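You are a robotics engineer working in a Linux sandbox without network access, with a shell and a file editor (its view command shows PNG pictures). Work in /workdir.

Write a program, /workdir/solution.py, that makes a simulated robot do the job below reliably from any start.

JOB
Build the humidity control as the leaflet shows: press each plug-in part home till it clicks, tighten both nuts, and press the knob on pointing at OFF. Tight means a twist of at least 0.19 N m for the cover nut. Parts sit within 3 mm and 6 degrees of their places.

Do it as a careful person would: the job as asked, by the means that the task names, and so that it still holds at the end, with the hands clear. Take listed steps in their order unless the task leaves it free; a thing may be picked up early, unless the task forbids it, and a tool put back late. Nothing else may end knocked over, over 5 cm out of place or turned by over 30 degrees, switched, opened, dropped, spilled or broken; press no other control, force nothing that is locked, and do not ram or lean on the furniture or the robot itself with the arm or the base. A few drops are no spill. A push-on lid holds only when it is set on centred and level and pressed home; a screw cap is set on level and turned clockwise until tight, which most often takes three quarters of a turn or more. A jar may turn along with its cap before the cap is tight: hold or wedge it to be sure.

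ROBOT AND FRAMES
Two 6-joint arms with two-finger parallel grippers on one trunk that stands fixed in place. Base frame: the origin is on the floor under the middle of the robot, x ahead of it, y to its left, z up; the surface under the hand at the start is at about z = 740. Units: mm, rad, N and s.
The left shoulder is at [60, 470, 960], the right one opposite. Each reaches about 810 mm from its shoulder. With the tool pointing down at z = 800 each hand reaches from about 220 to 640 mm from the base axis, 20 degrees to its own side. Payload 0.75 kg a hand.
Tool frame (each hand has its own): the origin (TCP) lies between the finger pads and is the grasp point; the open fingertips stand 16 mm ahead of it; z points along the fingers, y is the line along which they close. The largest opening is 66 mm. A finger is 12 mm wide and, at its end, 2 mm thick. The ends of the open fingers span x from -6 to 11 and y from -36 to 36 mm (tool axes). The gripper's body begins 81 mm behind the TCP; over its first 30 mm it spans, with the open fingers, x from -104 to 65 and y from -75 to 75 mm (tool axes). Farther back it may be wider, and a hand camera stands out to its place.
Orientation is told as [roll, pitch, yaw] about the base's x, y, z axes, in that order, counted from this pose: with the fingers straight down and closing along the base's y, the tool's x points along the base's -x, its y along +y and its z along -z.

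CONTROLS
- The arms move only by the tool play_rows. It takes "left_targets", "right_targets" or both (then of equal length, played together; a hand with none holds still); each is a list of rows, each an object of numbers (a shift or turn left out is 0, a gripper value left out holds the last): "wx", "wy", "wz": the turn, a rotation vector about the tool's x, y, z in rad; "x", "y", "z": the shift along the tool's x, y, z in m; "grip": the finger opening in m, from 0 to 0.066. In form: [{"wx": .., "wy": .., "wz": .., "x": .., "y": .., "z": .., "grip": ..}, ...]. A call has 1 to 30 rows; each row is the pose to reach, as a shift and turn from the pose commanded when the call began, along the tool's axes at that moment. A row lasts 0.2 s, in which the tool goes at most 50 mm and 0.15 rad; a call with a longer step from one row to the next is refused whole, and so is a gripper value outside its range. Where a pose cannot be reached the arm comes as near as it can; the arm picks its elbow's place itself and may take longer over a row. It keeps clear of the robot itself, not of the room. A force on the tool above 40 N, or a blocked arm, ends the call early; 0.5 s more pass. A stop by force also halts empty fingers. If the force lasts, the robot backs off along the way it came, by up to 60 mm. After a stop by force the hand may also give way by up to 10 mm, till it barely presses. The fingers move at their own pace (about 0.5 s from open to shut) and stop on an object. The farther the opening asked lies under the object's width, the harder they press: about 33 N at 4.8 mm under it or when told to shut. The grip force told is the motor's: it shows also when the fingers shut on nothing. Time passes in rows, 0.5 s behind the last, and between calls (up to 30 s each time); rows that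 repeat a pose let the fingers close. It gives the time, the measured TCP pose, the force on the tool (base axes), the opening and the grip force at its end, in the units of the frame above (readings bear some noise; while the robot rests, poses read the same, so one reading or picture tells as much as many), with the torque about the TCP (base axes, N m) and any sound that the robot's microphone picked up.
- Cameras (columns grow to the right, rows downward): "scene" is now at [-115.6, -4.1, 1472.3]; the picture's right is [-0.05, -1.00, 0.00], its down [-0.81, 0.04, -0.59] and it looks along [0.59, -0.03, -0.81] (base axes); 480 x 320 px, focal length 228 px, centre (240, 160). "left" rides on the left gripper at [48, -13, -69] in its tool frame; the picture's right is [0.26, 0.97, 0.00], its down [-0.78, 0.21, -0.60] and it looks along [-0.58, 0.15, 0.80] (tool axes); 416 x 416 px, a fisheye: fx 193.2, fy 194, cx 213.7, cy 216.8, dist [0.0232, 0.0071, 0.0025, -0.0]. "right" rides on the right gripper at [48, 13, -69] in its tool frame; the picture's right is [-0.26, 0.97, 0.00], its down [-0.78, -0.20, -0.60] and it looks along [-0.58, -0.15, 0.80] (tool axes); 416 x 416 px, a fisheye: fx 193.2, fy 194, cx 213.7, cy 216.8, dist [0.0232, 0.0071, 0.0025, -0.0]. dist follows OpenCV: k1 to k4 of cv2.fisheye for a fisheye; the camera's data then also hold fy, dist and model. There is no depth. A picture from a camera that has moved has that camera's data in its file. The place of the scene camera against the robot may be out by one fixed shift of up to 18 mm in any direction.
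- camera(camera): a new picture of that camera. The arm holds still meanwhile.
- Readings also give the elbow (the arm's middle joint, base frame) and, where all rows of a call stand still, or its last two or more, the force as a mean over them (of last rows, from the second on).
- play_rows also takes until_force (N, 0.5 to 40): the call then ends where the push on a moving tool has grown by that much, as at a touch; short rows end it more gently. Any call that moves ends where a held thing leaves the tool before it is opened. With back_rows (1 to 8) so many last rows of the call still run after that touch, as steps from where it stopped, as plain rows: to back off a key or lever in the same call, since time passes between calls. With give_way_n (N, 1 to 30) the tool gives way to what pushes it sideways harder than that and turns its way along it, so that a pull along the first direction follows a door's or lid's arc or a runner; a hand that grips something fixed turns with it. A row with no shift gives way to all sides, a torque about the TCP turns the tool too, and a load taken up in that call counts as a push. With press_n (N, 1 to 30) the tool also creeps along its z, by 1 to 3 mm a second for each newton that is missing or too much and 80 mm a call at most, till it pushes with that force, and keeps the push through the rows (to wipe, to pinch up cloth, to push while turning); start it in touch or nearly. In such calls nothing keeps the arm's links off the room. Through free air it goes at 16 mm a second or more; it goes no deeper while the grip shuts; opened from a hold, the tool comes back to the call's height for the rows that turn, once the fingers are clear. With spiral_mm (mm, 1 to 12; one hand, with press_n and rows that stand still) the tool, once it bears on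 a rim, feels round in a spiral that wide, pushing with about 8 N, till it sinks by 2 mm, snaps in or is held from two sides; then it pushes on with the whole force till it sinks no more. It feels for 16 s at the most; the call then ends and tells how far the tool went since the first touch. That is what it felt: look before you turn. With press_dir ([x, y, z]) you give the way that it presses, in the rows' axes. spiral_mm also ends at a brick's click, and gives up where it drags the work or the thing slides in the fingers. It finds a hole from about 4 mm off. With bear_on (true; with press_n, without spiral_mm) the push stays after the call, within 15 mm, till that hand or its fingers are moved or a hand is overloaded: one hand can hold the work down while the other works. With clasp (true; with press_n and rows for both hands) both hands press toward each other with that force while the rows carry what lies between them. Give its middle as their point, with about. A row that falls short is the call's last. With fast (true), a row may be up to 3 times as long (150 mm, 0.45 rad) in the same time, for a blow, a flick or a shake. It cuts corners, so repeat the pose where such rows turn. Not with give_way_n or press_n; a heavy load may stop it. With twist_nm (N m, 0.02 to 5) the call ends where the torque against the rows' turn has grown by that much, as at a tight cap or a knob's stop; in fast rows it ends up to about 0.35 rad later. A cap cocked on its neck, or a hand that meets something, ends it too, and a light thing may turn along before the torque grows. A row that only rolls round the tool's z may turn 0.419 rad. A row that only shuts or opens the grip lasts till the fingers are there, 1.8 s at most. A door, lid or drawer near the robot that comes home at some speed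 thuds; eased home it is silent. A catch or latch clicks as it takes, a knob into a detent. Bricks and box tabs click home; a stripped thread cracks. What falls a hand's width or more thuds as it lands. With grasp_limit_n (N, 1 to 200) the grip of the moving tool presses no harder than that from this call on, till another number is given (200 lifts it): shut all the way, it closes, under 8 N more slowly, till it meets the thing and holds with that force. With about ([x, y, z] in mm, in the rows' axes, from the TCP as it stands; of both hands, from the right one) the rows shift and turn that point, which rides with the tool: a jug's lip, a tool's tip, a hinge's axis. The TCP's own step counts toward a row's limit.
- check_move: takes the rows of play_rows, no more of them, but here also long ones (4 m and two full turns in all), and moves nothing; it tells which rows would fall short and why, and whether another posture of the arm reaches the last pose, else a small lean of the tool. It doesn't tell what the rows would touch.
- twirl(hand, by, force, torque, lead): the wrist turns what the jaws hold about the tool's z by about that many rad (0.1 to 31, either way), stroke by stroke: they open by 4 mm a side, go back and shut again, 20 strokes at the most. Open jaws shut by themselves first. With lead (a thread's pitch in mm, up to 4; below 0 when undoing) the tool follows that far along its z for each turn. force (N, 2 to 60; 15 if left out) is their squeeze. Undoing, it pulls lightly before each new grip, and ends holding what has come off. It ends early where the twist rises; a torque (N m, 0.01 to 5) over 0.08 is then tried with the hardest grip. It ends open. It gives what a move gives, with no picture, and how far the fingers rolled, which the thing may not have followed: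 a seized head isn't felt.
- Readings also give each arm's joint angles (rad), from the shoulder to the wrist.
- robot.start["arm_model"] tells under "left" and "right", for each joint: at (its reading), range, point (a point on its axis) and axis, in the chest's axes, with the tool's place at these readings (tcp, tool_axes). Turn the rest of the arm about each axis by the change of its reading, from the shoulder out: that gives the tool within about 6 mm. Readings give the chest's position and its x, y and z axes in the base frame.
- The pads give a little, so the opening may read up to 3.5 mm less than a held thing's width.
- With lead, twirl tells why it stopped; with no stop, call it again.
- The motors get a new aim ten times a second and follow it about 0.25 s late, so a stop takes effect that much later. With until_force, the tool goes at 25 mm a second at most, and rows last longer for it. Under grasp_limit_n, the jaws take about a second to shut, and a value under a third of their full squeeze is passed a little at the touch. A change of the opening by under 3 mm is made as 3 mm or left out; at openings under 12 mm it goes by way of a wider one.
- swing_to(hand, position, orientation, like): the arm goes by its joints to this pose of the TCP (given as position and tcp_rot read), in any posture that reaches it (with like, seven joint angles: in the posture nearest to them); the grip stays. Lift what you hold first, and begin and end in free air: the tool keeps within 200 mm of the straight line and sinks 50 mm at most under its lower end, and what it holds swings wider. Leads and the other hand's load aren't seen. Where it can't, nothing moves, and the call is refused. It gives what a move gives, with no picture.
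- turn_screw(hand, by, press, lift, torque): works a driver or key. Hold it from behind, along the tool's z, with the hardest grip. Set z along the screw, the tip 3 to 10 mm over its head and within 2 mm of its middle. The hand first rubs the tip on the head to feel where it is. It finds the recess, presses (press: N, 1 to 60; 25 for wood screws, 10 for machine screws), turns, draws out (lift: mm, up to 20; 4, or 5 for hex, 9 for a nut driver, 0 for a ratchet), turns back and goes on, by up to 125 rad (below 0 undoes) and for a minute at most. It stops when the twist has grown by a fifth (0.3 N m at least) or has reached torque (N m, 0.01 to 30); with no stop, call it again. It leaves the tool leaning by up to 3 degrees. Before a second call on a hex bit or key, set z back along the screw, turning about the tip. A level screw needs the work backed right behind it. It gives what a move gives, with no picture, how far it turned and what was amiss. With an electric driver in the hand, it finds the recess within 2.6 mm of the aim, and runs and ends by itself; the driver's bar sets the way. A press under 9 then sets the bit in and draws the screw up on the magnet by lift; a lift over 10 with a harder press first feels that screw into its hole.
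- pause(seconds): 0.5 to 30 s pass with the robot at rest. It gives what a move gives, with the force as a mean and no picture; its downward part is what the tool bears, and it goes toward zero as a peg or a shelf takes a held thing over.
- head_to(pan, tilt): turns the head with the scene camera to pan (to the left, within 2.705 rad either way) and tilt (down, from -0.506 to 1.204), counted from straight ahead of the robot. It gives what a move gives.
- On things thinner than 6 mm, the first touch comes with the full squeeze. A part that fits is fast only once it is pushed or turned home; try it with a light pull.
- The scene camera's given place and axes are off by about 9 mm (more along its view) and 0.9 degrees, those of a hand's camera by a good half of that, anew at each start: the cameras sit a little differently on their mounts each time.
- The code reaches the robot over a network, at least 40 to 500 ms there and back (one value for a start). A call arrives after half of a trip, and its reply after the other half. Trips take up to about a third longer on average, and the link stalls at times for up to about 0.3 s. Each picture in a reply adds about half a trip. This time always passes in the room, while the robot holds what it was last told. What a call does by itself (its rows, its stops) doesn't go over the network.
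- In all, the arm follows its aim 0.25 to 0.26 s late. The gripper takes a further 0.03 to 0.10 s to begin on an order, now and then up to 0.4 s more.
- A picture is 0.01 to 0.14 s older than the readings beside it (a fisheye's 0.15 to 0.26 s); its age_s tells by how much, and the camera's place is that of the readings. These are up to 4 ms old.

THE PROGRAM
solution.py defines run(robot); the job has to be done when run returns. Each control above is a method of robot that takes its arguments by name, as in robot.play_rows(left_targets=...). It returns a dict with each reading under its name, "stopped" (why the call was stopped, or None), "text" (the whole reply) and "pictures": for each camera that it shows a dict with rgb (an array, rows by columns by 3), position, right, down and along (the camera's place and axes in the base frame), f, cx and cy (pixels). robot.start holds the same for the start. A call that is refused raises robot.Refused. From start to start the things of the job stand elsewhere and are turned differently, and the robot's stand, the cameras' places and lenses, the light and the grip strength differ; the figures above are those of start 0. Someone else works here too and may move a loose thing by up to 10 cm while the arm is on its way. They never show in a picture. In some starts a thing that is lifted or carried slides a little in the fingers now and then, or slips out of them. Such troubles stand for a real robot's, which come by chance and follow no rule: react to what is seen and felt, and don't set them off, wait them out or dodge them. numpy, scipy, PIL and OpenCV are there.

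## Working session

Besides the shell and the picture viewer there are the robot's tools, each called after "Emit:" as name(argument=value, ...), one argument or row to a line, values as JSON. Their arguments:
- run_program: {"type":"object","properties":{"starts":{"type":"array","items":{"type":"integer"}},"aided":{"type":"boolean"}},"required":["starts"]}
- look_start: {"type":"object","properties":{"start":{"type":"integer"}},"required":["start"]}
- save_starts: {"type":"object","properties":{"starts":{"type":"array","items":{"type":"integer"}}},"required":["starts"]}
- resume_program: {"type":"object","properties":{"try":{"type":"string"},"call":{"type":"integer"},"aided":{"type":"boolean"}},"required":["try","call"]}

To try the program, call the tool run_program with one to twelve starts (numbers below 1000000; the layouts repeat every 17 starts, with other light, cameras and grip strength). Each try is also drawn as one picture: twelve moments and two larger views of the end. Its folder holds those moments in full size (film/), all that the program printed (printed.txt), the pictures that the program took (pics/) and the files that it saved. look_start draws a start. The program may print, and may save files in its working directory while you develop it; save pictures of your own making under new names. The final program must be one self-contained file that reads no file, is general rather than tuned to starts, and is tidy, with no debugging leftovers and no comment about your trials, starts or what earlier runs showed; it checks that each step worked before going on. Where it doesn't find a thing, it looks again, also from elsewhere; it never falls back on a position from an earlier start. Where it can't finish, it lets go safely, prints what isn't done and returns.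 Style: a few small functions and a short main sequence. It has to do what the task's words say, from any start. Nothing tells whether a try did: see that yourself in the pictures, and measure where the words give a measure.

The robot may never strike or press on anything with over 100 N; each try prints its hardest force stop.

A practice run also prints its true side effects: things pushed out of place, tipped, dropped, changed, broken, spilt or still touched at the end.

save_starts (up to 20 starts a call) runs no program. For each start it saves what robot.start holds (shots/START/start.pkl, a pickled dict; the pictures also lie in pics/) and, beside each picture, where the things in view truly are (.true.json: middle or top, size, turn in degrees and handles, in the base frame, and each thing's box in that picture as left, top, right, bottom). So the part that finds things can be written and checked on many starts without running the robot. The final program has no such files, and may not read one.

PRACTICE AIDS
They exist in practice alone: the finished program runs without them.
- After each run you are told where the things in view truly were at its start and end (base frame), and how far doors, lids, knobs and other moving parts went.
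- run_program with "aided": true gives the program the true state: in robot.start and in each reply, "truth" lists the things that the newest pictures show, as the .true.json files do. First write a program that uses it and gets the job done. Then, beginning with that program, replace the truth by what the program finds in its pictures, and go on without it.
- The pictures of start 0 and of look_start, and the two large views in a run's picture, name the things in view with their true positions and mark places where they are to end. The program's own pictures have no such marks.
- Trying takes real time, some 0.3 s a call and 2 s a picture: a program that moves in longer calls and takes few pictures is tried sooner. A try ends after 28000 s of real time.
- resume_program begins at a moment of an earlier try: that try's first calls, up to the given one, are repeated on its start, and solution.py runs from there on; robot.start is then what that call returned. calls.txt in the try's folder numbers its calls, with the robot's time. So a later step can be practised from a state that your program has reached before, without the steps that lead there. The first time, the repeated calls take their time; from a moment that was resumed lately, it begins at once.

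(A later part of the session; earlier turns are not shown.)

```bash
cd /workdir && cat src/g_plan.py; sed -n '/^class Part/,/^def all_parts/p' src/f_parts.py | sed -n '17,80p'; sed -n '/^def take/,/^def withdraw/p' src/j_moves.py
```

```text
# ---------------------------------------------------------------- planning where a hand can go

MARGINS = (0, 1, 2, 3.5, 6, 10)
BERTH, WIDE_BERTH = np.array([[np.inf, 6, 2.5, 1, 0.4, 0.1, 0], [np.inf, np.inf, np.inf, np.inf, 3, 0.7, 0]])
TAKE_GAP, RELEASE_GAP, LIFT, SAFE_LEVEL, REGRASP_COST = 9, 5, 32, 105, 5


class Relief:
    """The heights of things seen from above, a cell a millimetre, grown by each of the margins."""
    CORNER, CELLS = np.array([-400, -640]), np.array([800, 1280])

    def __init__(self, things):
        self.heights = np.full(self.CELLS, -500, np.float32)
        solids = [apply(at, corners) for shape, at in things for corners, _ in shape.solids]
        for corners in sorted(solids, key=lambda points: points[:, 2].max()):
            outline = cv2.convexHull(np.int32((corners[:, :2] - self.CORNER)[:, ::-1] * 8))
            cv2.fillConvexPoly(self.heights, outline, corners[:, 2].max(), shift=3)
        self.trimmed, self.widened = (change(self.heights, np.ones((3, 3))) for change in (cv2.erode, cv2.dilate))
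        brushes = [np.uint8(np.hypot(*np.mgrid[-10:11, -10:11]) <= margin) for margin in MARGINS]
        self.layers = np.dstack([cv2.dilate(self.heights, b) + 0.4 * m for b, m in zip(brushes, MARGINS)])

    def cells(self, points):
        return tuple(np.moveaxis(np.clip(np.int32(points[..., :2] - self.CORNER + 0.5), 0, self.CELLS - 1), -1, 0))

    def crowding(self, points, berth=BERTH):
        """A cost for each cloud of points that grows as it nears something, and is infinite if it touches."""
        return berth[(points[..., 2:] > self.layers[self.cells(points)]).all(-2).sum(-1)]

    def headroom(self, part, at):
        """How far a part has to go straight up to be clear of all that is under it or in it."""
        points = apply(at, part.skin)
        heights = self.layers[self.cells(points)][:, -2]
        return np.max(heights + 4 - points[:, 2], where=heights < WALL_HEIGHT, initial=0)

    def free_spots(self):
        """The roomiest place on the kit board in each of several bands across it."""
        room = cv2.distanceTransform(np.uint8(self.heights < 0.5) & np.uint8(self.heights > -0.5), cv2.DIST_L2, 5)
        x, y = np.mgrid[-135:91:5, -350:351:5].reshape(2, -1)
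        room = room[self.cells(np.c_[x, y])]
        best = [np.argmax(room * (np.abs(y - band) <= 50) * (1 + (x < -40))) for band in range(-300, 301, 100)]
        return [(x[i], y[i]) for i in best + [np.argmax(room * (y < 0))]]


class Hand:
    """Points all over a gripper."""

    def __init__(self, camera):
        wedges, knuckles = finger_solids(0)
        fingers = [np.vstack([skin(wedges[k:k + 1], 2.5), skin(knuckles[k::2], 5)]) for k in (0, 1)]
        self.points, self.sides = np.vstack(fingers), np.repeat([-1, 1], [len(points) for points in fingers])
        self.palm, self.bulk = skin(palm_solids(camera), 8), skin(palm_solids(camera), 100)
        outside = np.vstack([self.fingers(66), self.palm])
        self.hull = outside[ConvexHull(outside).vertices]

    def fingers(self, openings):
        return self.points + (np.asarray(openings)[..., None] * self.sides / 2)[..., None] * Y

    def crowding(self, relief, tools, openings):
        """The relief's cost for the hand. The palm has to keep further off, as a stud could pass between its points."""
        return np.maximum(relief.crowding(apply(tools, self.fingers(openings))),
                          relief.crowding(apply(tools, self.palm), WIDE_BERTH))

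    def lowest(self, tools):
        return (tools[..., 2, :3] @ self.hull.T).min(-1) + tools[..., 2, 3]


def tilt(tools):
    return np.degrees(np.arccos(np.clip(-tools[..., 2, 2], -1, 1)))


def leaning(bearings, tilts, rolls=(0, 180)):
    """Tool axes for every bearing, tilt and roll (degrees); with no roll, the camera is below the fingers."""
    axes = about(Z, np.radians(bearings))[:, None, None] @ about(Y, np.pi - np.radians(tilts))[:, None]
    return (axes @ about(Z, np.radians(rolls))).reshape(-1, 3, 3)


def near_body(arm, joints):
    """Whether the hand would meet the beam in front of the robot, or the foot of an arm."""
    x, y, z = apply(forward(arm.sign, joints), arm.hand.bulk).T
    return np.any((x < 174) & (z < 838) | (x < 150) & (z < 960) & (np.abs(y) > 380), 0)


def posture_cost(arm, tools, floor=TABLE_TOP, rise=50):
    """A cost for each tool pose, and the way up from it, that grows near the ends of the joints' ranges."""
    cost = np.full(tools.shape[:-2], np.inf)
    likely = (tilt(tools) < 81) & (arm.hand.lowest(tools) > floor)
    tools = tools[likely]
    joints = arm.model.joints(tools)
    margin = np.minimum(slack(joints), 3 * slack(arm.model.joints(shifted(tools, rise * Z))))
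    near = (margin > 0) & (tools[:, 0, 3] < 0)
    margin[near] *= ~near_body(arm, joints[near])
    weakness = 20 * np.maximum(joints[:, 1] - HIGHEST[1] + 0.13, 0) + 12 * np.maximum(0.85 - joints[:, 2], 0)
    tightness = np.where(margin > 0.012, 0.05 / np.maximum(margin, 0.012), np.inf)
    cost[likely] = tightness + weakness + (tilt(tools) / 55) ** 4
    return cost


def resting_places(part, relief):
    """Poses in which the part could be put down for another grasp, and how unsteady each is."""
    yaws = about(Z, np.radians(np.arange(0, 360, 30 if part.small else 15)))
    spins = about(Z, np.radians(np.arange(0, 360, 60 if part.round else 180)))
    rests = part.rests[:1] if part.round and part.pose[2, 2] > 0.7 else part.rests
    poses, costs = ([pose(STAND_PLACE)], [0]) if part.name == "circuit board" else ([], [])
    for rest, (x, y) in itertools.product(rests, relief.free_spots()):
        extent = np.abs(rest) @ part.size
        axes = yaws[:, None] @ rest @ (spins[:1] if abs(rest[2, 2]) > 0.5 else spins)
        places = part.resting(axes.reshape(-1, 3, 3), x, y, 0)
        room = relief.crowding(apply(shifted(places, 4.2 * Z), part.skin))
        poses += list(places[room < 0.5])
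        costs += list(room[room < 0.5] + 2 * max(extent[2] / extent[:2].min() - 1, 0) ** 2)
    return np.reshape(poses, (-1, 4, 4)), np.array(costs)


def starting_poses(part, held):
    """Poses at which to aim a grasp, with the play in the fingers and the cost of each. The fingers square up
    a part that lies askew, and can take it a little high."""
    skews = (0, -10, 10, -20, 20, -30, 30) if len(part.twins) == 2 and not held else (0,)
    skew, high = np.array(list(itertools.product(skews, (0, 2) if part.small and not held else (0,)))).T
    poses = [twisted(part.pose, np.r_[0, 0, h, 0, 0, np.radians(s)], part.centre) for s, h in zip(skew, high)]
    return np.array(poses), TAKE_GAP + 0.35 * np.abs(skew) - 1.5 * high, 1.5 * (skew / 10) ** 2 + 1.5 * high


def mistrust(part, tools):
    """A cost for each tool pose that is like one that has failed."""
    cost = np.zeros(tools.shape[:-2])
    for miss in part.misses:
        near = np.linalg.norm(tools[..., :3, 3] - miss[:3, 3], axis=-1) < 12
        cost += 3.5 * near * (np.sum(tools[..., :3, :3] * miss[:3, :3], (-2, -1)) > 2.95)
    return cost


def level_crossing(arm, part, hold, start, end, relief):
    """Joint angles that carry a large part from one pose to another without tipping it; None if there are none."""
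    twist, share = difference(end, start), np.linspace(0, 1, 21)[:, None]
    arch, inward = np.sqrt(4 * share * (1 - share)), unit((arm.shoulder - start[:3, 3]) * (1, 1, 0))
    straight = np.linspace(*arm.joints_for(np.array([start, end]) @ inverse(hold)), 21)
    routes = [straight - lift * arch * (0, 1, 0, 0, -0.5, 0) for lift in (0.04, 0.08, 0.12)]
    spins = twist[3:], twist[3:] - 2 * np.pi * unit(twist[3:])
    for spin, bow, rise, lag in itertools.product(spins, (0, 50, 100, 150), (0, 25, 50, 75), (1, 2)):
        places = start[:3, 3] + share ** lag * twist[:3] + arch * (bow * inward + rise * Z)
        routes.append(arm.joints_for(pose(places, turn(share * spin) @ start[:3, :3]) @ inverse(hold)))
    best, least = None, 1000
    for joints in routes:
        loads, steps = arm.drift @ arm.model.tool(joints) @ hold, np.diff(joints, axis=0)
        lean, room = 180 - tilt(loads), np.minimum(slack(joints) + 0.08, 0.3) * ~near_body(arm, joints)
        if np.abs(steps).max() < 0.8 and lean.max() < lean[0] + 15 and room[1:].min() > 0:
            points = apply(loads[1:], part.skin[::3])
            crowding = 10 * relief.crowding(points) + 0.3 * np.minimum(relief.crowding(points - 20 * Z), 6)
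            length = np.linalg.norm(np.diff(loads[:, :3, 3], axis=0), axis=1).sum()
            cost = np.sum(0.2 / room[1:] + crowding) + 5 * np.sum(steps ** 2) + length / 100 + lean.mean() / 2
            best, least = (joints[1:], cost) if cost < least else (best, least)
    return best


def ways_to_hold(part, hand, holder):
    """Tool poses on the part, with the width and the cost of each; a present hold comes last."""
    if holder:
        ways = np.concatenate([part.grasps, [inverse(holder.hold)]])
        return ways, np.r_[part.widths, holder.opening], np.r_[part.costs, 0]
    if part.small:
        return part.grasps, part.widths, part.costs
    own = Relief([(part.shape, np.eye(4))])
    crowding = [hand.crowding(own, way, width + TAKE_GAP) for way, width in zip(part.grasps, part.widths)]
    return part.grasps, part.widths, part.costs + crowding


def add_crowding(costs, arms, relief, tools, openings):
    """Add to each arm's row of costs how near its hand comes to things."""
    for arm, row in zip(arms, costs):
        open_to = np.flatnonzero(np.isfinite(row))
        for some in np.array_split(open_to, 1 + len(open_to) // 40):
            row[some] += arm.hand.crowding(relief, tools[some], openings[some])


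def plan(arms, part, relief, goals):
    """The next move on the cheapest way to a goal: arm, grasp, opening, the pose to carry the part to, and
    whether that is a goal; None if there is no way. If an arm holds the part, the way begins with that hold."""
    holder = next((arm for arm in arms if arm.load is part), None)
    ways, widths, way_costs = ways_to_hold(part, arms[0].hand, holder)
    starts, start_gaps, start_costs = starting_poses(part, holder)
    places, place_costs = resting_places(part, relief)
    states = np.concatenate([starts, goals, places])
    first_goal, first_place = len(starts), len(starts) + len(goals)
    gaps = np.r_[start_gaps, [RELEASE_GAP] * len(goals), [TAKE_GAP] * len(places)]
    costs = np.empty((len(states), len(arms), len(ways)), np.float32)
    for i, state in enumerate(states):
        tools, floor = state @ ways, TABLE_TOP if i < first_place else 0.5
        rise = 35 if i < first_goal else part.rise if i < first_place else 45
        costs[i] = [posture_cost(arm, tools, floor, rise) + way_costs + mistrust(part, tools) for arm in arms]
        if i < first_goal:
            costs[i] += start_costs[i] + (tools[:, 2, 1] / 0.5) ** 4
    checked = np.zeros(len(states), bool)
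    if holder:
        costs[0], checked[0] = np.inf, True
        costs[0, arms.index(holder), -1] = 0
        costs[1:, 1 - arms.index(holder), -1] = np.inf
    while route := cheapest_route(costs.reshape(len(states), -1), first_goal, first_place, place_costs + REGRASP_COST):
        fresh = next((state for state, _ in route if not checked[state]), None)
        if fresh is not None:
            add_crowding(costs[fresh], arms, relief, states[fresh] @ ways, widths + gaps[fresh])
            checked[fresh] = True
            continue
        (start, action), (end, _) = route[:2]
        side, way = divmod(action, len(ways))
        rises = [max(relief.headroom(part, states[start]), 0 if holder else LIFT),
                 part.rise + 4 if end < first_place else 25]
        over = shifted(states[[start, end]], np.outer(rises, Z))
        if part.small or level_crossing(arms[side], part, inverse(ways[way]), *over, relief) is not None:
            grasp = inverse(part.pose) @ states[start] @ ways[way]
            return arms[side], grasp, widths[way] + gaps[start], states[end], end < first_place
        costs[end, side, way] = np.inf


def cheapest_route(costs, first_goal, first_place, place_costs):
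    """(state, grasp) pairs from a start to a goal, where costs[state, grasp] is paid at both ends of each move."""
    to_go = np.full((5, len(costs)), np.inf)
    to_go[:, first_goal:first_place] = 0
    holding = [(costs + to_go[0, :, None]).min(0)]
    for stops in range(1, len(to_go)):
        to_go[stops, first_place:] = (costs[first_place:] + holding[-1]).min(1) + place_costs
        holding.append((costs + to_go[stops, :, None]).min(0))
    state = (costs[:first_goal] + holding[-1]).min(1).argmin()
    if not np.isfinite(costs[state] + holding[-1]).any():
        return None
    route = []
    for stops in reversed(range(len(to_go))):
        route.append((state, (costs[state] + holding[stops]).argmin()))
        state = (costs[:, route[-1][1]] + to_go[stops]).argmin()
        if state < first_place:
            return route + [(state, None)]
        self.misses, self.taken_from = [], None

    @property
    def centre(self):
        return apply(self.pose, self.middle)

    def flipped(self, at):
        return at @ pose(2 * self.middle * (0, 1, 1), turn(X * np.pi))

    def is_seated(self, above=2.5):
        """Whether the part is at its seat, or at most so far above it."""
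        miss = difference(self.pose, self.seat @ self.twins)
        askew = np.linalg.norm(miss[:, 3:] * (1, 1, len(self.twins) < 3), axis=1).min()
        return np.hypot(*miss[0, :2]) < 2.5 and -2.5 < miss[0, 2] < above and askew < np.radians(5.5)

    def is_in_pocket(self):
        """Whether a plug-in part stands on its foot, as in a pocket or a socket."""
        return len(self.twins) == 2 and self.pose[2, 2] > 0.9

    def face(self, direction):
        """The normal of the part's side that is nearest to a direction, both in its own frame."""
        flat = len(self.twins) == 2 or abs(direction[2]) > 0.7
        return unit(direction * (np.abs(direction) == np.abs(direction).max() if flat else (1, 1, 0)))

    def squeezed(self, hold):
        """The pose in the tool's frame that the part takes when the fingers shut on it."""
        hold = twisted(hold, np.r_[0, 0, 0, np.cross(hold[:3, :3] @ self.face(hold[1, :3]), Y)], PINCH)
        return shifted(hold, -Y * apply(hold, self.middle)[1])

    def resting(self, axes, x, y, level):
        """Poses with these axes, the middle over x and y and the lowest corner at that level."""
        place = -axes @ self.middle + (x, y, 0)
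        place[..., 2] = level - (axes[..., 2, :] @ self.shape.corners.T).min(-1)
        return pose(place, axes)


def plug_in(name, size, colour, socket):
    depth, width, height = size
    spots = [(Y, width, X * off, abs(off) / 5)
             for off in (0, 2.5, -2.5, 6, -6, 9.5, -9.5) if abs(off) < max(depth / 2 - 4, 3)]
    spots += [(X, depth, Y * off, 0.3 + abs(off) / 5) for off in (0, 6, -6) if size == RELAY or not off]
    pinches = [(side * axis, across, Z * level + off, cost + extra) for side in (-1, 1)
               for axis, across, off, cost in spots for level, extra in ((height - 10, 0), (height - 5, 0.6))]
    pinches += [(side * Z, height, Z * height / 2, 1) for side in (-1, 1)]
    rests = [(0, 0, 0), (0, 90, 0), (90, 0, 0), (180, 0, 0)]
    return Part(name, plug_in_shape(size, colour), colour, grasps(pinches, np.arange(-180, 180, 5)), rests, 2,
                pose((*socket, PCB_LEVEL + SOCKET_FLOOR)))


def ceiling(points):
    """Points under the cover, raised to its inside and left out where it has holes."""
    inside = np.all(np.abs(points[:, :2]) < (64, 99), 1, keepdims=True)
    from_holes = np.hypot(points[:, :1], points[:, 1:2] - (0, *STUDS)).min(1)
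    return (points + inside * Z * (COVER_TOP - 3))[from_holes > 8]


def all_parts():
def take(bench, arm, part, grasp, opening):
    """Pick a part up, unless a close look shows that it lies otherwise than the grasp was meant for."""
    planned = part.pose
    bench.travel(arm, lifted(planned @ grasp, 32), opening)
    bench.confirm(part, bench.look(arm))
    if distance(part.pose, planned)[1] > 25:
        return
    tool = part.pose @ grasp
    for height in (18, 9, 3):
        arm.step(lifted(tool, height))
    arm.settle(tool, 1.2, 5, 1.3)
    hold = part.squeezed(inverse(arm.tool) @ part.pose)
    arm.grip(0)
    if not opening - 26 < arm.opening < opening - 3 or arm.opening < 3:
        raise Setback(f"the fingers missed the {part.name}")
    arm.load, arm.width, arm.hold, arm.first_hold = part, arm.opening, hold, hold
    arm.heard, part.taken_from = "", part.pose
    if not part.is_in_pocket():
        arm.step(shifted(arm.tool, 12 * Z))
    elif not arm.pull_out():
        arm.load = None
        raise Setback(f"the {part.name} is caught in its pocket")
    arm.step(shifted(arm.tool, (LIFT - 12) * Z))
    bench.check_hold(arm)


def holding(arm, goal, height):
    """The tool's pose that has the load so high over a goal."""
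    return shifted(goal, height * Z) @ inverse(arm.hold)


def height_over(arm, goal):
    return (arm.tool @ arm.hold)[2, 3] - goal[2, 3]


def bring(bench, arm, goal, heights):
    """Carry the load over the goal and down to the last of the heights, looking on the way."""
    bench.travel(arm, holding(arm, goal, heights[0]))
    for height in heights[1:]:
        bench.check_hold(arm)
        arm.settle(holding(arm, goal, height), 1.2, 3, 2.5)
    arm.settle(holding(arm, goal, heights[-1]), 0.9, 3, 3)


def withdraw(arm, gap):
```

```bash
cd /workdir && python3 - <<'E'
import glob,re,cv2,numpy as np
fs=sorted(glob.glob('runs/067_start860/pics/*.png'),key=lambda f:int(re.search(r'/(\d+)_',f)[1]))
fs=[f for f in fs if int(re.search(r'/(\d+)_',f)[1])>=600]
print([f.split('/')[-1][:-4] for f in fs])
sel=fs[:40]
ims=[]
for f in sel:
    im=cv2.imread(f); im=im[110:330,100:320] if im.shape[0]==416 else cv2.resize(im,(220,220))
    im=cv2.convertScaleAbs(cv2.resize(im,(200,200)),alpha=1.25); cv2.putText(im,f.split('/')[-1][:-4],(2,14),0,0.5,(0,255,255),1); ims.append(im)
while len(ims)%8: ims.append(0*ims[0])
cv2.imwrite('v/loop860.png',np.vstack([np.hstack(ims[i:i+8]) for i in range(0,len(ims),8)]))
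E
```

```text
[]Traceback (most recent call last):
  File "<stdin>", line 11, in <module>
    return _nx.concatenate(arrs, 0, dtype=dtype, casting=casting)
           ~~~~~~~~~~~~~~~^^^^^^^^^^^^^^^^^^^^^^^^^^^^^^^^^^^^^^^
ValueError: need at least one array to concatenate
```

View /workdir/v/loop860.png

```text
The path /workdir/v/loop860.png does not exist. Please provide a valid path.
```

```bash
cd /workdir && python3 - <<'E'
import glob,re,cv2,os,numpy as np
n=lambda f:int(os.path.basename(f).split('_')[0])
fs=sorted(glob.glob('runs/067_start860/pics/*.png'),key=n)
fs=[f for f in fs if n(f)>=590]
print([os.path.basename(f)[:-4] for f in fs])
sel=fs[:48]
ims=[]
for f in sel:
    im=cv2.imread(f); im=im[110:330,100:320] if im.shape[0]==416 else cv2.resize(im,(220,220))
    im=cv2.convertScaleAbs(cv2.resize(im,(200,200)),alpha=1.25); cv2.putText(im,os.path.basename(f)[:-4],(2,14),0,0.5,(0,255,255),1); ims.append(im)
while len(ims)%8: ims.append(0*ims[0])
cv2.imwrite('v/loop860.png',np.vstack([np.hstack(ims[i:i+8]) for i in range(0,len(ims),8)]))
E
```

```text
['599_right', '604_right', '614_right', '632_right', '636_right', '648_right', '651_right', '655_right', '659_right', '667_right', '671_right', '675_right', '684_right', '692_right', '695_right', '698_right', '702_right', '711_right', '715_right', '717_right', '724_right', '728_right', '736_right', '741_right', '745_right', '754_right', '758_right', '767_right', '771_right', '775_right', '787_right', '792_right', '800_right', '804_right', '806_right', '816_right', '820_right', '831_right', '835_right', '839_right', '852_right', '856_right', '865_right', '869_right', '871_right', '880_right', '884_right', '892_right', '897_right', '899_right', '909_right', '913_right', '922_right', '926_right', '928_right', '937_right',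 '941_right', '949_right', '954_right', '958_right', '967_right', '971_right', '979_right', '983_right', '987_right', '996_right', '1000_right', '1010_right', '1015_right', '1019_right', '1031_right', '1035_right', '1045_right', '1049_right', '1051_right', '1058_right', '1062_right', '1070_right', '1074_right', '1076_right', '1085_right', '1089_right', '1101_right', '1105_right', '1109_right', '1117_right', '1121_right', '1129_right', '1133_right', '1135_right', '1147_right', '1151_right', '1159_right', '1163_right', '1167_right', '1174_right', '1178_right', '1186_right', '1190_right', '1192_right', '1201_right', '1205_right', '1214_right', '1218_right', '1220_right', '1229_right']
```

View /workdir/v/loop860.png

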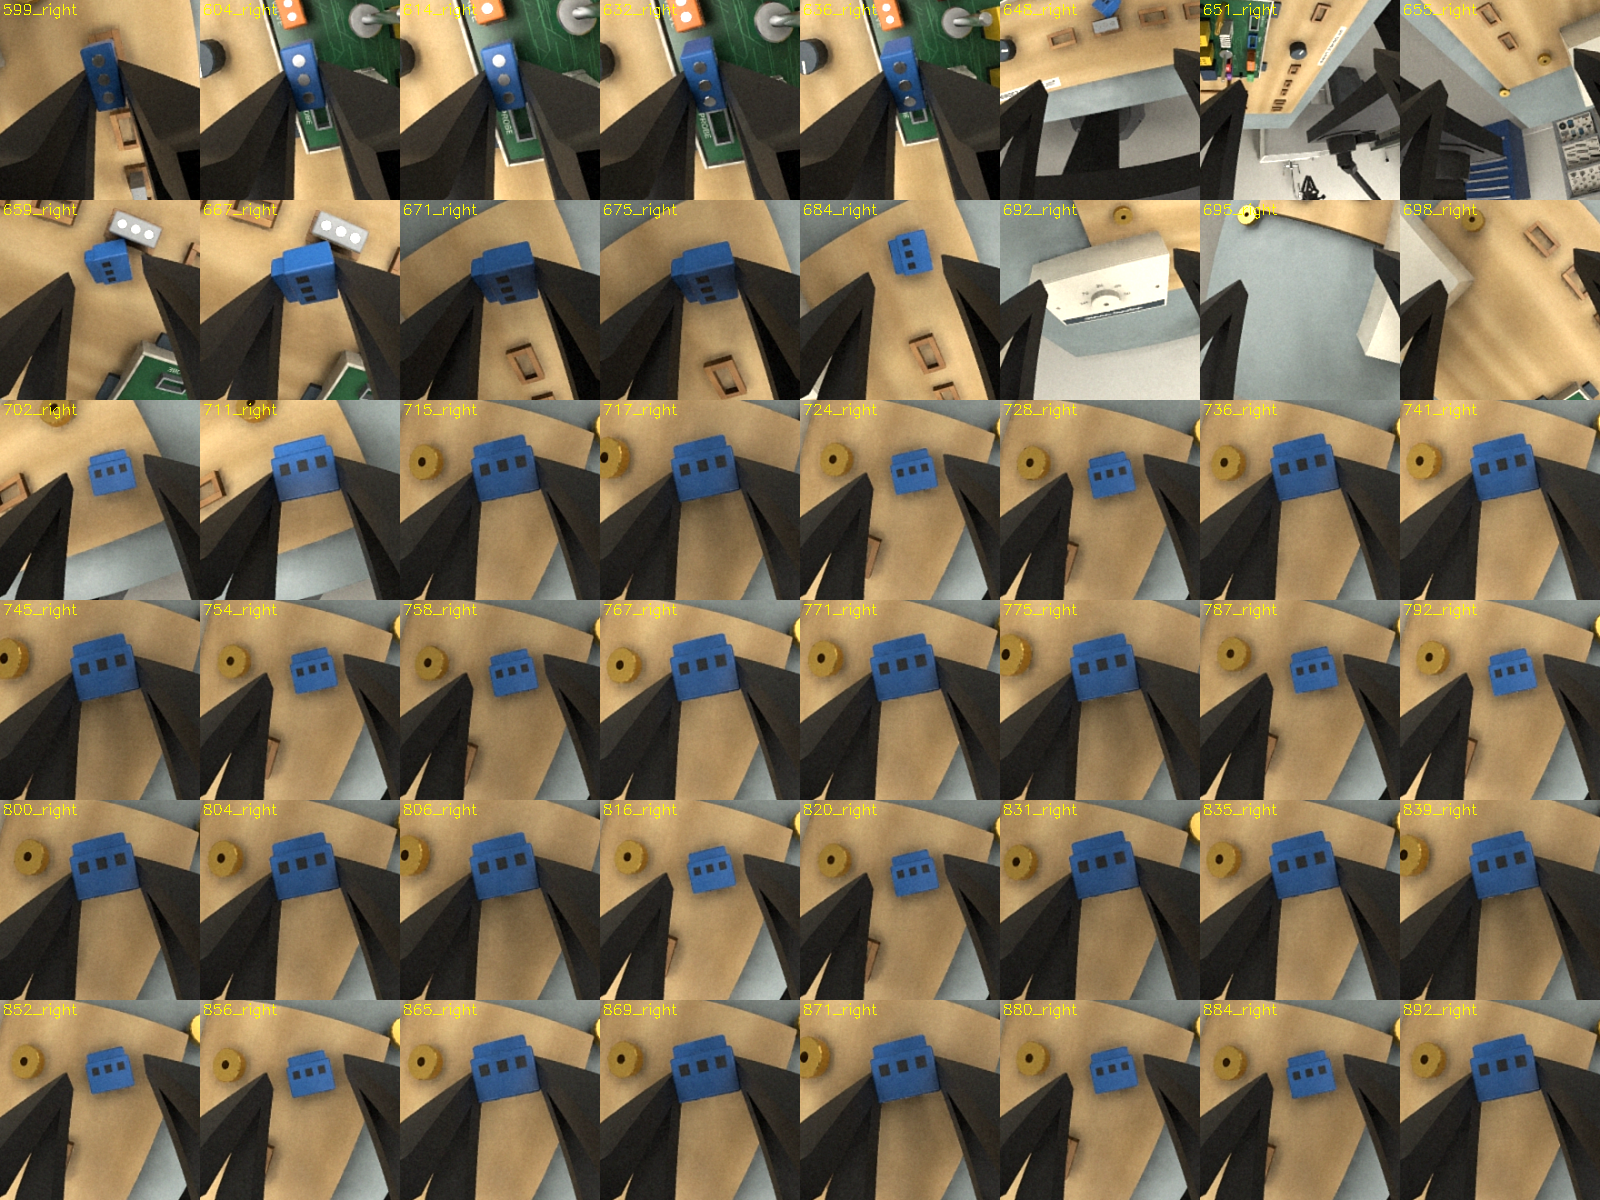

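```bash
cd /workdir; ls src; wc -l src/*.py; cmp solution.py bak/solution_067.py && echo same; cat src/k_job.py
```

```text
a_geometry.py
b_models.py
c_vision.py
d_kinematics.py
e_arm.py
f_parts.py
g_plan.py
h_search.py
i_bench.py
j_moves.py
k_job.py
   202 src/a_geometry.py
   108 src/b_models.py
   174 src/c_vision.py
   109 src/d_kinematics.py
   169 src/e_arm.py
   108 src/f_parts.py
   232 src/g_plan.py
   207 src/h_search.py
   274 src/i_bench.py
   321 src/j_moves.py
   138 src/k_job.py
  2042 total
same


# ---------------------------------------------------------------- the job

def recover(bench):
    """Get the hands clear after a setback, with the load if there still is one and it has not clicked in."""
    for arm in bench.arms:
        if arm.load:
            arm.load.pose, arm.load.fitted = arm.tool @ arm.hold, "snap" in arm.heard
            if arm.load.fitted or arm.opening < (arm.width - 2.5 if arm.load.small else 3):
                arm.load = None
        if not bench.is_parked(arm):
            with contextlib.suppress(Setback):
                arm.resume()
                if arm.load is None:
                    arm.grip(arm.opening + 6)
                for _ in range(2):
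                    if bench.outline(arm, arm.tool)[:, 2].min() < SAFE_LEVEL:
                        arm.step(shifted(arm.tool, 15 * Z))
            with contextlib.suppress(Setback):
                if arm.load:
                    bench.check_hold(arm)


def persist(bench, part, move):
    """Repeat a move till it returns True; a part that got away is looked for anew. Returns whether that worked."""
    setbacks, last = 0, None
    for _ in range(40):
        try:
            if part.pose is None:
                bench.find(part, last)
            if move(bench, part):
                return True
        except Setback as setback:
            print(f"{part.name}: {setback}")
            recover(bench)
            setbacks, last = setbacks + 1, last if part.pose is None else part.pose
            if not part.fitted and bench.holder(part) is None:
                part.pose = None
            if setbacks > 9:
                break
    return False


def move_toward(bench, part, goals, arrive):
    """Make the next move that brings a part to one of the goals."""
    step = plan(bench.arms, part, bench.relief(part), goals)
    if step is None:
        return let_go(bench, bench.holder(part)) if bench.holder(part) else shove(bench, part)
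    arm, grasp, opening, place, final = step
    tool = (place if arm.load else part.pose) @ grasp
    try:
        if arm.load:
            (arrive if final else put_down)(bench, arm, place)
        else:
            take(bench, arm, part, grasp, opening)
    except Setback:
        part.misses.append(tool)
        raise


def make_reachable(bench, part):
    """Move a small part aside if it could not be taken once the parts before it are fitted."""
    earlier = bench.parts[1:bench.parts.index(part)]
    fitted = [(other.shape, other.seat) for other in earlier]
    later_on = Relief(bench.things(part, *earlier) + fitted + [(WALLS, np.eye(4))])
    if bench.holder(part) is None and plan(bench.arms, part, later_on, part.seat @ part.twins):
        return True
    move_toward(bench, part, resting_places(part, bench.relief(part))[0], put_down)


def fit_plug_in(bench, part):
    if not part.fitted:
        move_toward(bench, part, part.seat @ part.twins, press_home)
    return part.fitted


def fit_knob(bench, knob):
    """The knob goes on from an upright pose alone, in which its pointer has been seen well."""
    if knob.fitted or (knob.taken_from if bench.holder(knob) else knob.pose)[2, 2] > 0.9:
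        return fit_plug_in(bench, knob)
    places = resting_places(knob, bench.relief(knob))[0]
    move_toward(bench, knob, places[places[:, 2, 2] > 0.9], put_down)


def fit_large(bench, part):
    if bench.holder(part) or not part.is_seated():
        return move_toward(bench, part, part.seat @ part.twins, lower)
    if not verify(bench, part):
        raise Setback(f"the {part.name} does not sit at its place")
    return True


def fit_nut(bench, nut):
    on_stud = np.hypot(*(nut.centre - nut.seat[:3, 3])[:2]) < 7 and nut.centre[2] < STUD_TOP + 3.5
    if bench.holder(nut) or not on_stud:
        return move_toward(bench, nut, nut.seat @ nut.twins, set_on)
    nut.pose, nut.fitted = nut.seat, True
    tighten(bench, nut)
    return True


def verify(bench, part):
    """Look from two sides whether a part sits at its seat."""
    part.fitted = False
    views = bench.views_of(part.centre, 2)
    if bench.refit(part, views, spread(2, (0.3, 0.3, 5) if part.small else 2)) > 0.45 and part.is_seated():
        part.pose, part.fitted = part.seat, True
    return part.fitted


def finish(bench):
    """Put down what is still held, and draw both arms back."""
    for arm in bench.arms:
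        for _ in range(3):
            try:
                if arm.load:
                    let_go(bench, arm)
                bench.park(arm)
                break
            except Setback:
                recover(bench)


def run(robot):
    bench = Bench(robot)
    steps = [(bench.pcb, fit_large), *[(part, fit_plug_in) for part in bench.plug_ins], (bench.cover, fit_large),
             *[(nut, fit_nut) for nut in bench.nuts], (bench.knob, fit_knob)]
    for part, _ in steps:
        if part.small:
            persist(bench, part, make_reachable)
    while steps and persist(bench, *steps[0]):
        print(f"{steps.pop(0)[0].name}: done")
    with contextlib.suppress(Setback):
        if not steps and not verify(bench, bench.knob):
            print("The knob is on, but it may not point at OFF.")
    finish(bench)
    print("Not done: " + ", ".join(part.name for part, _ in steps) if steps else "The humidity control is built.")
```

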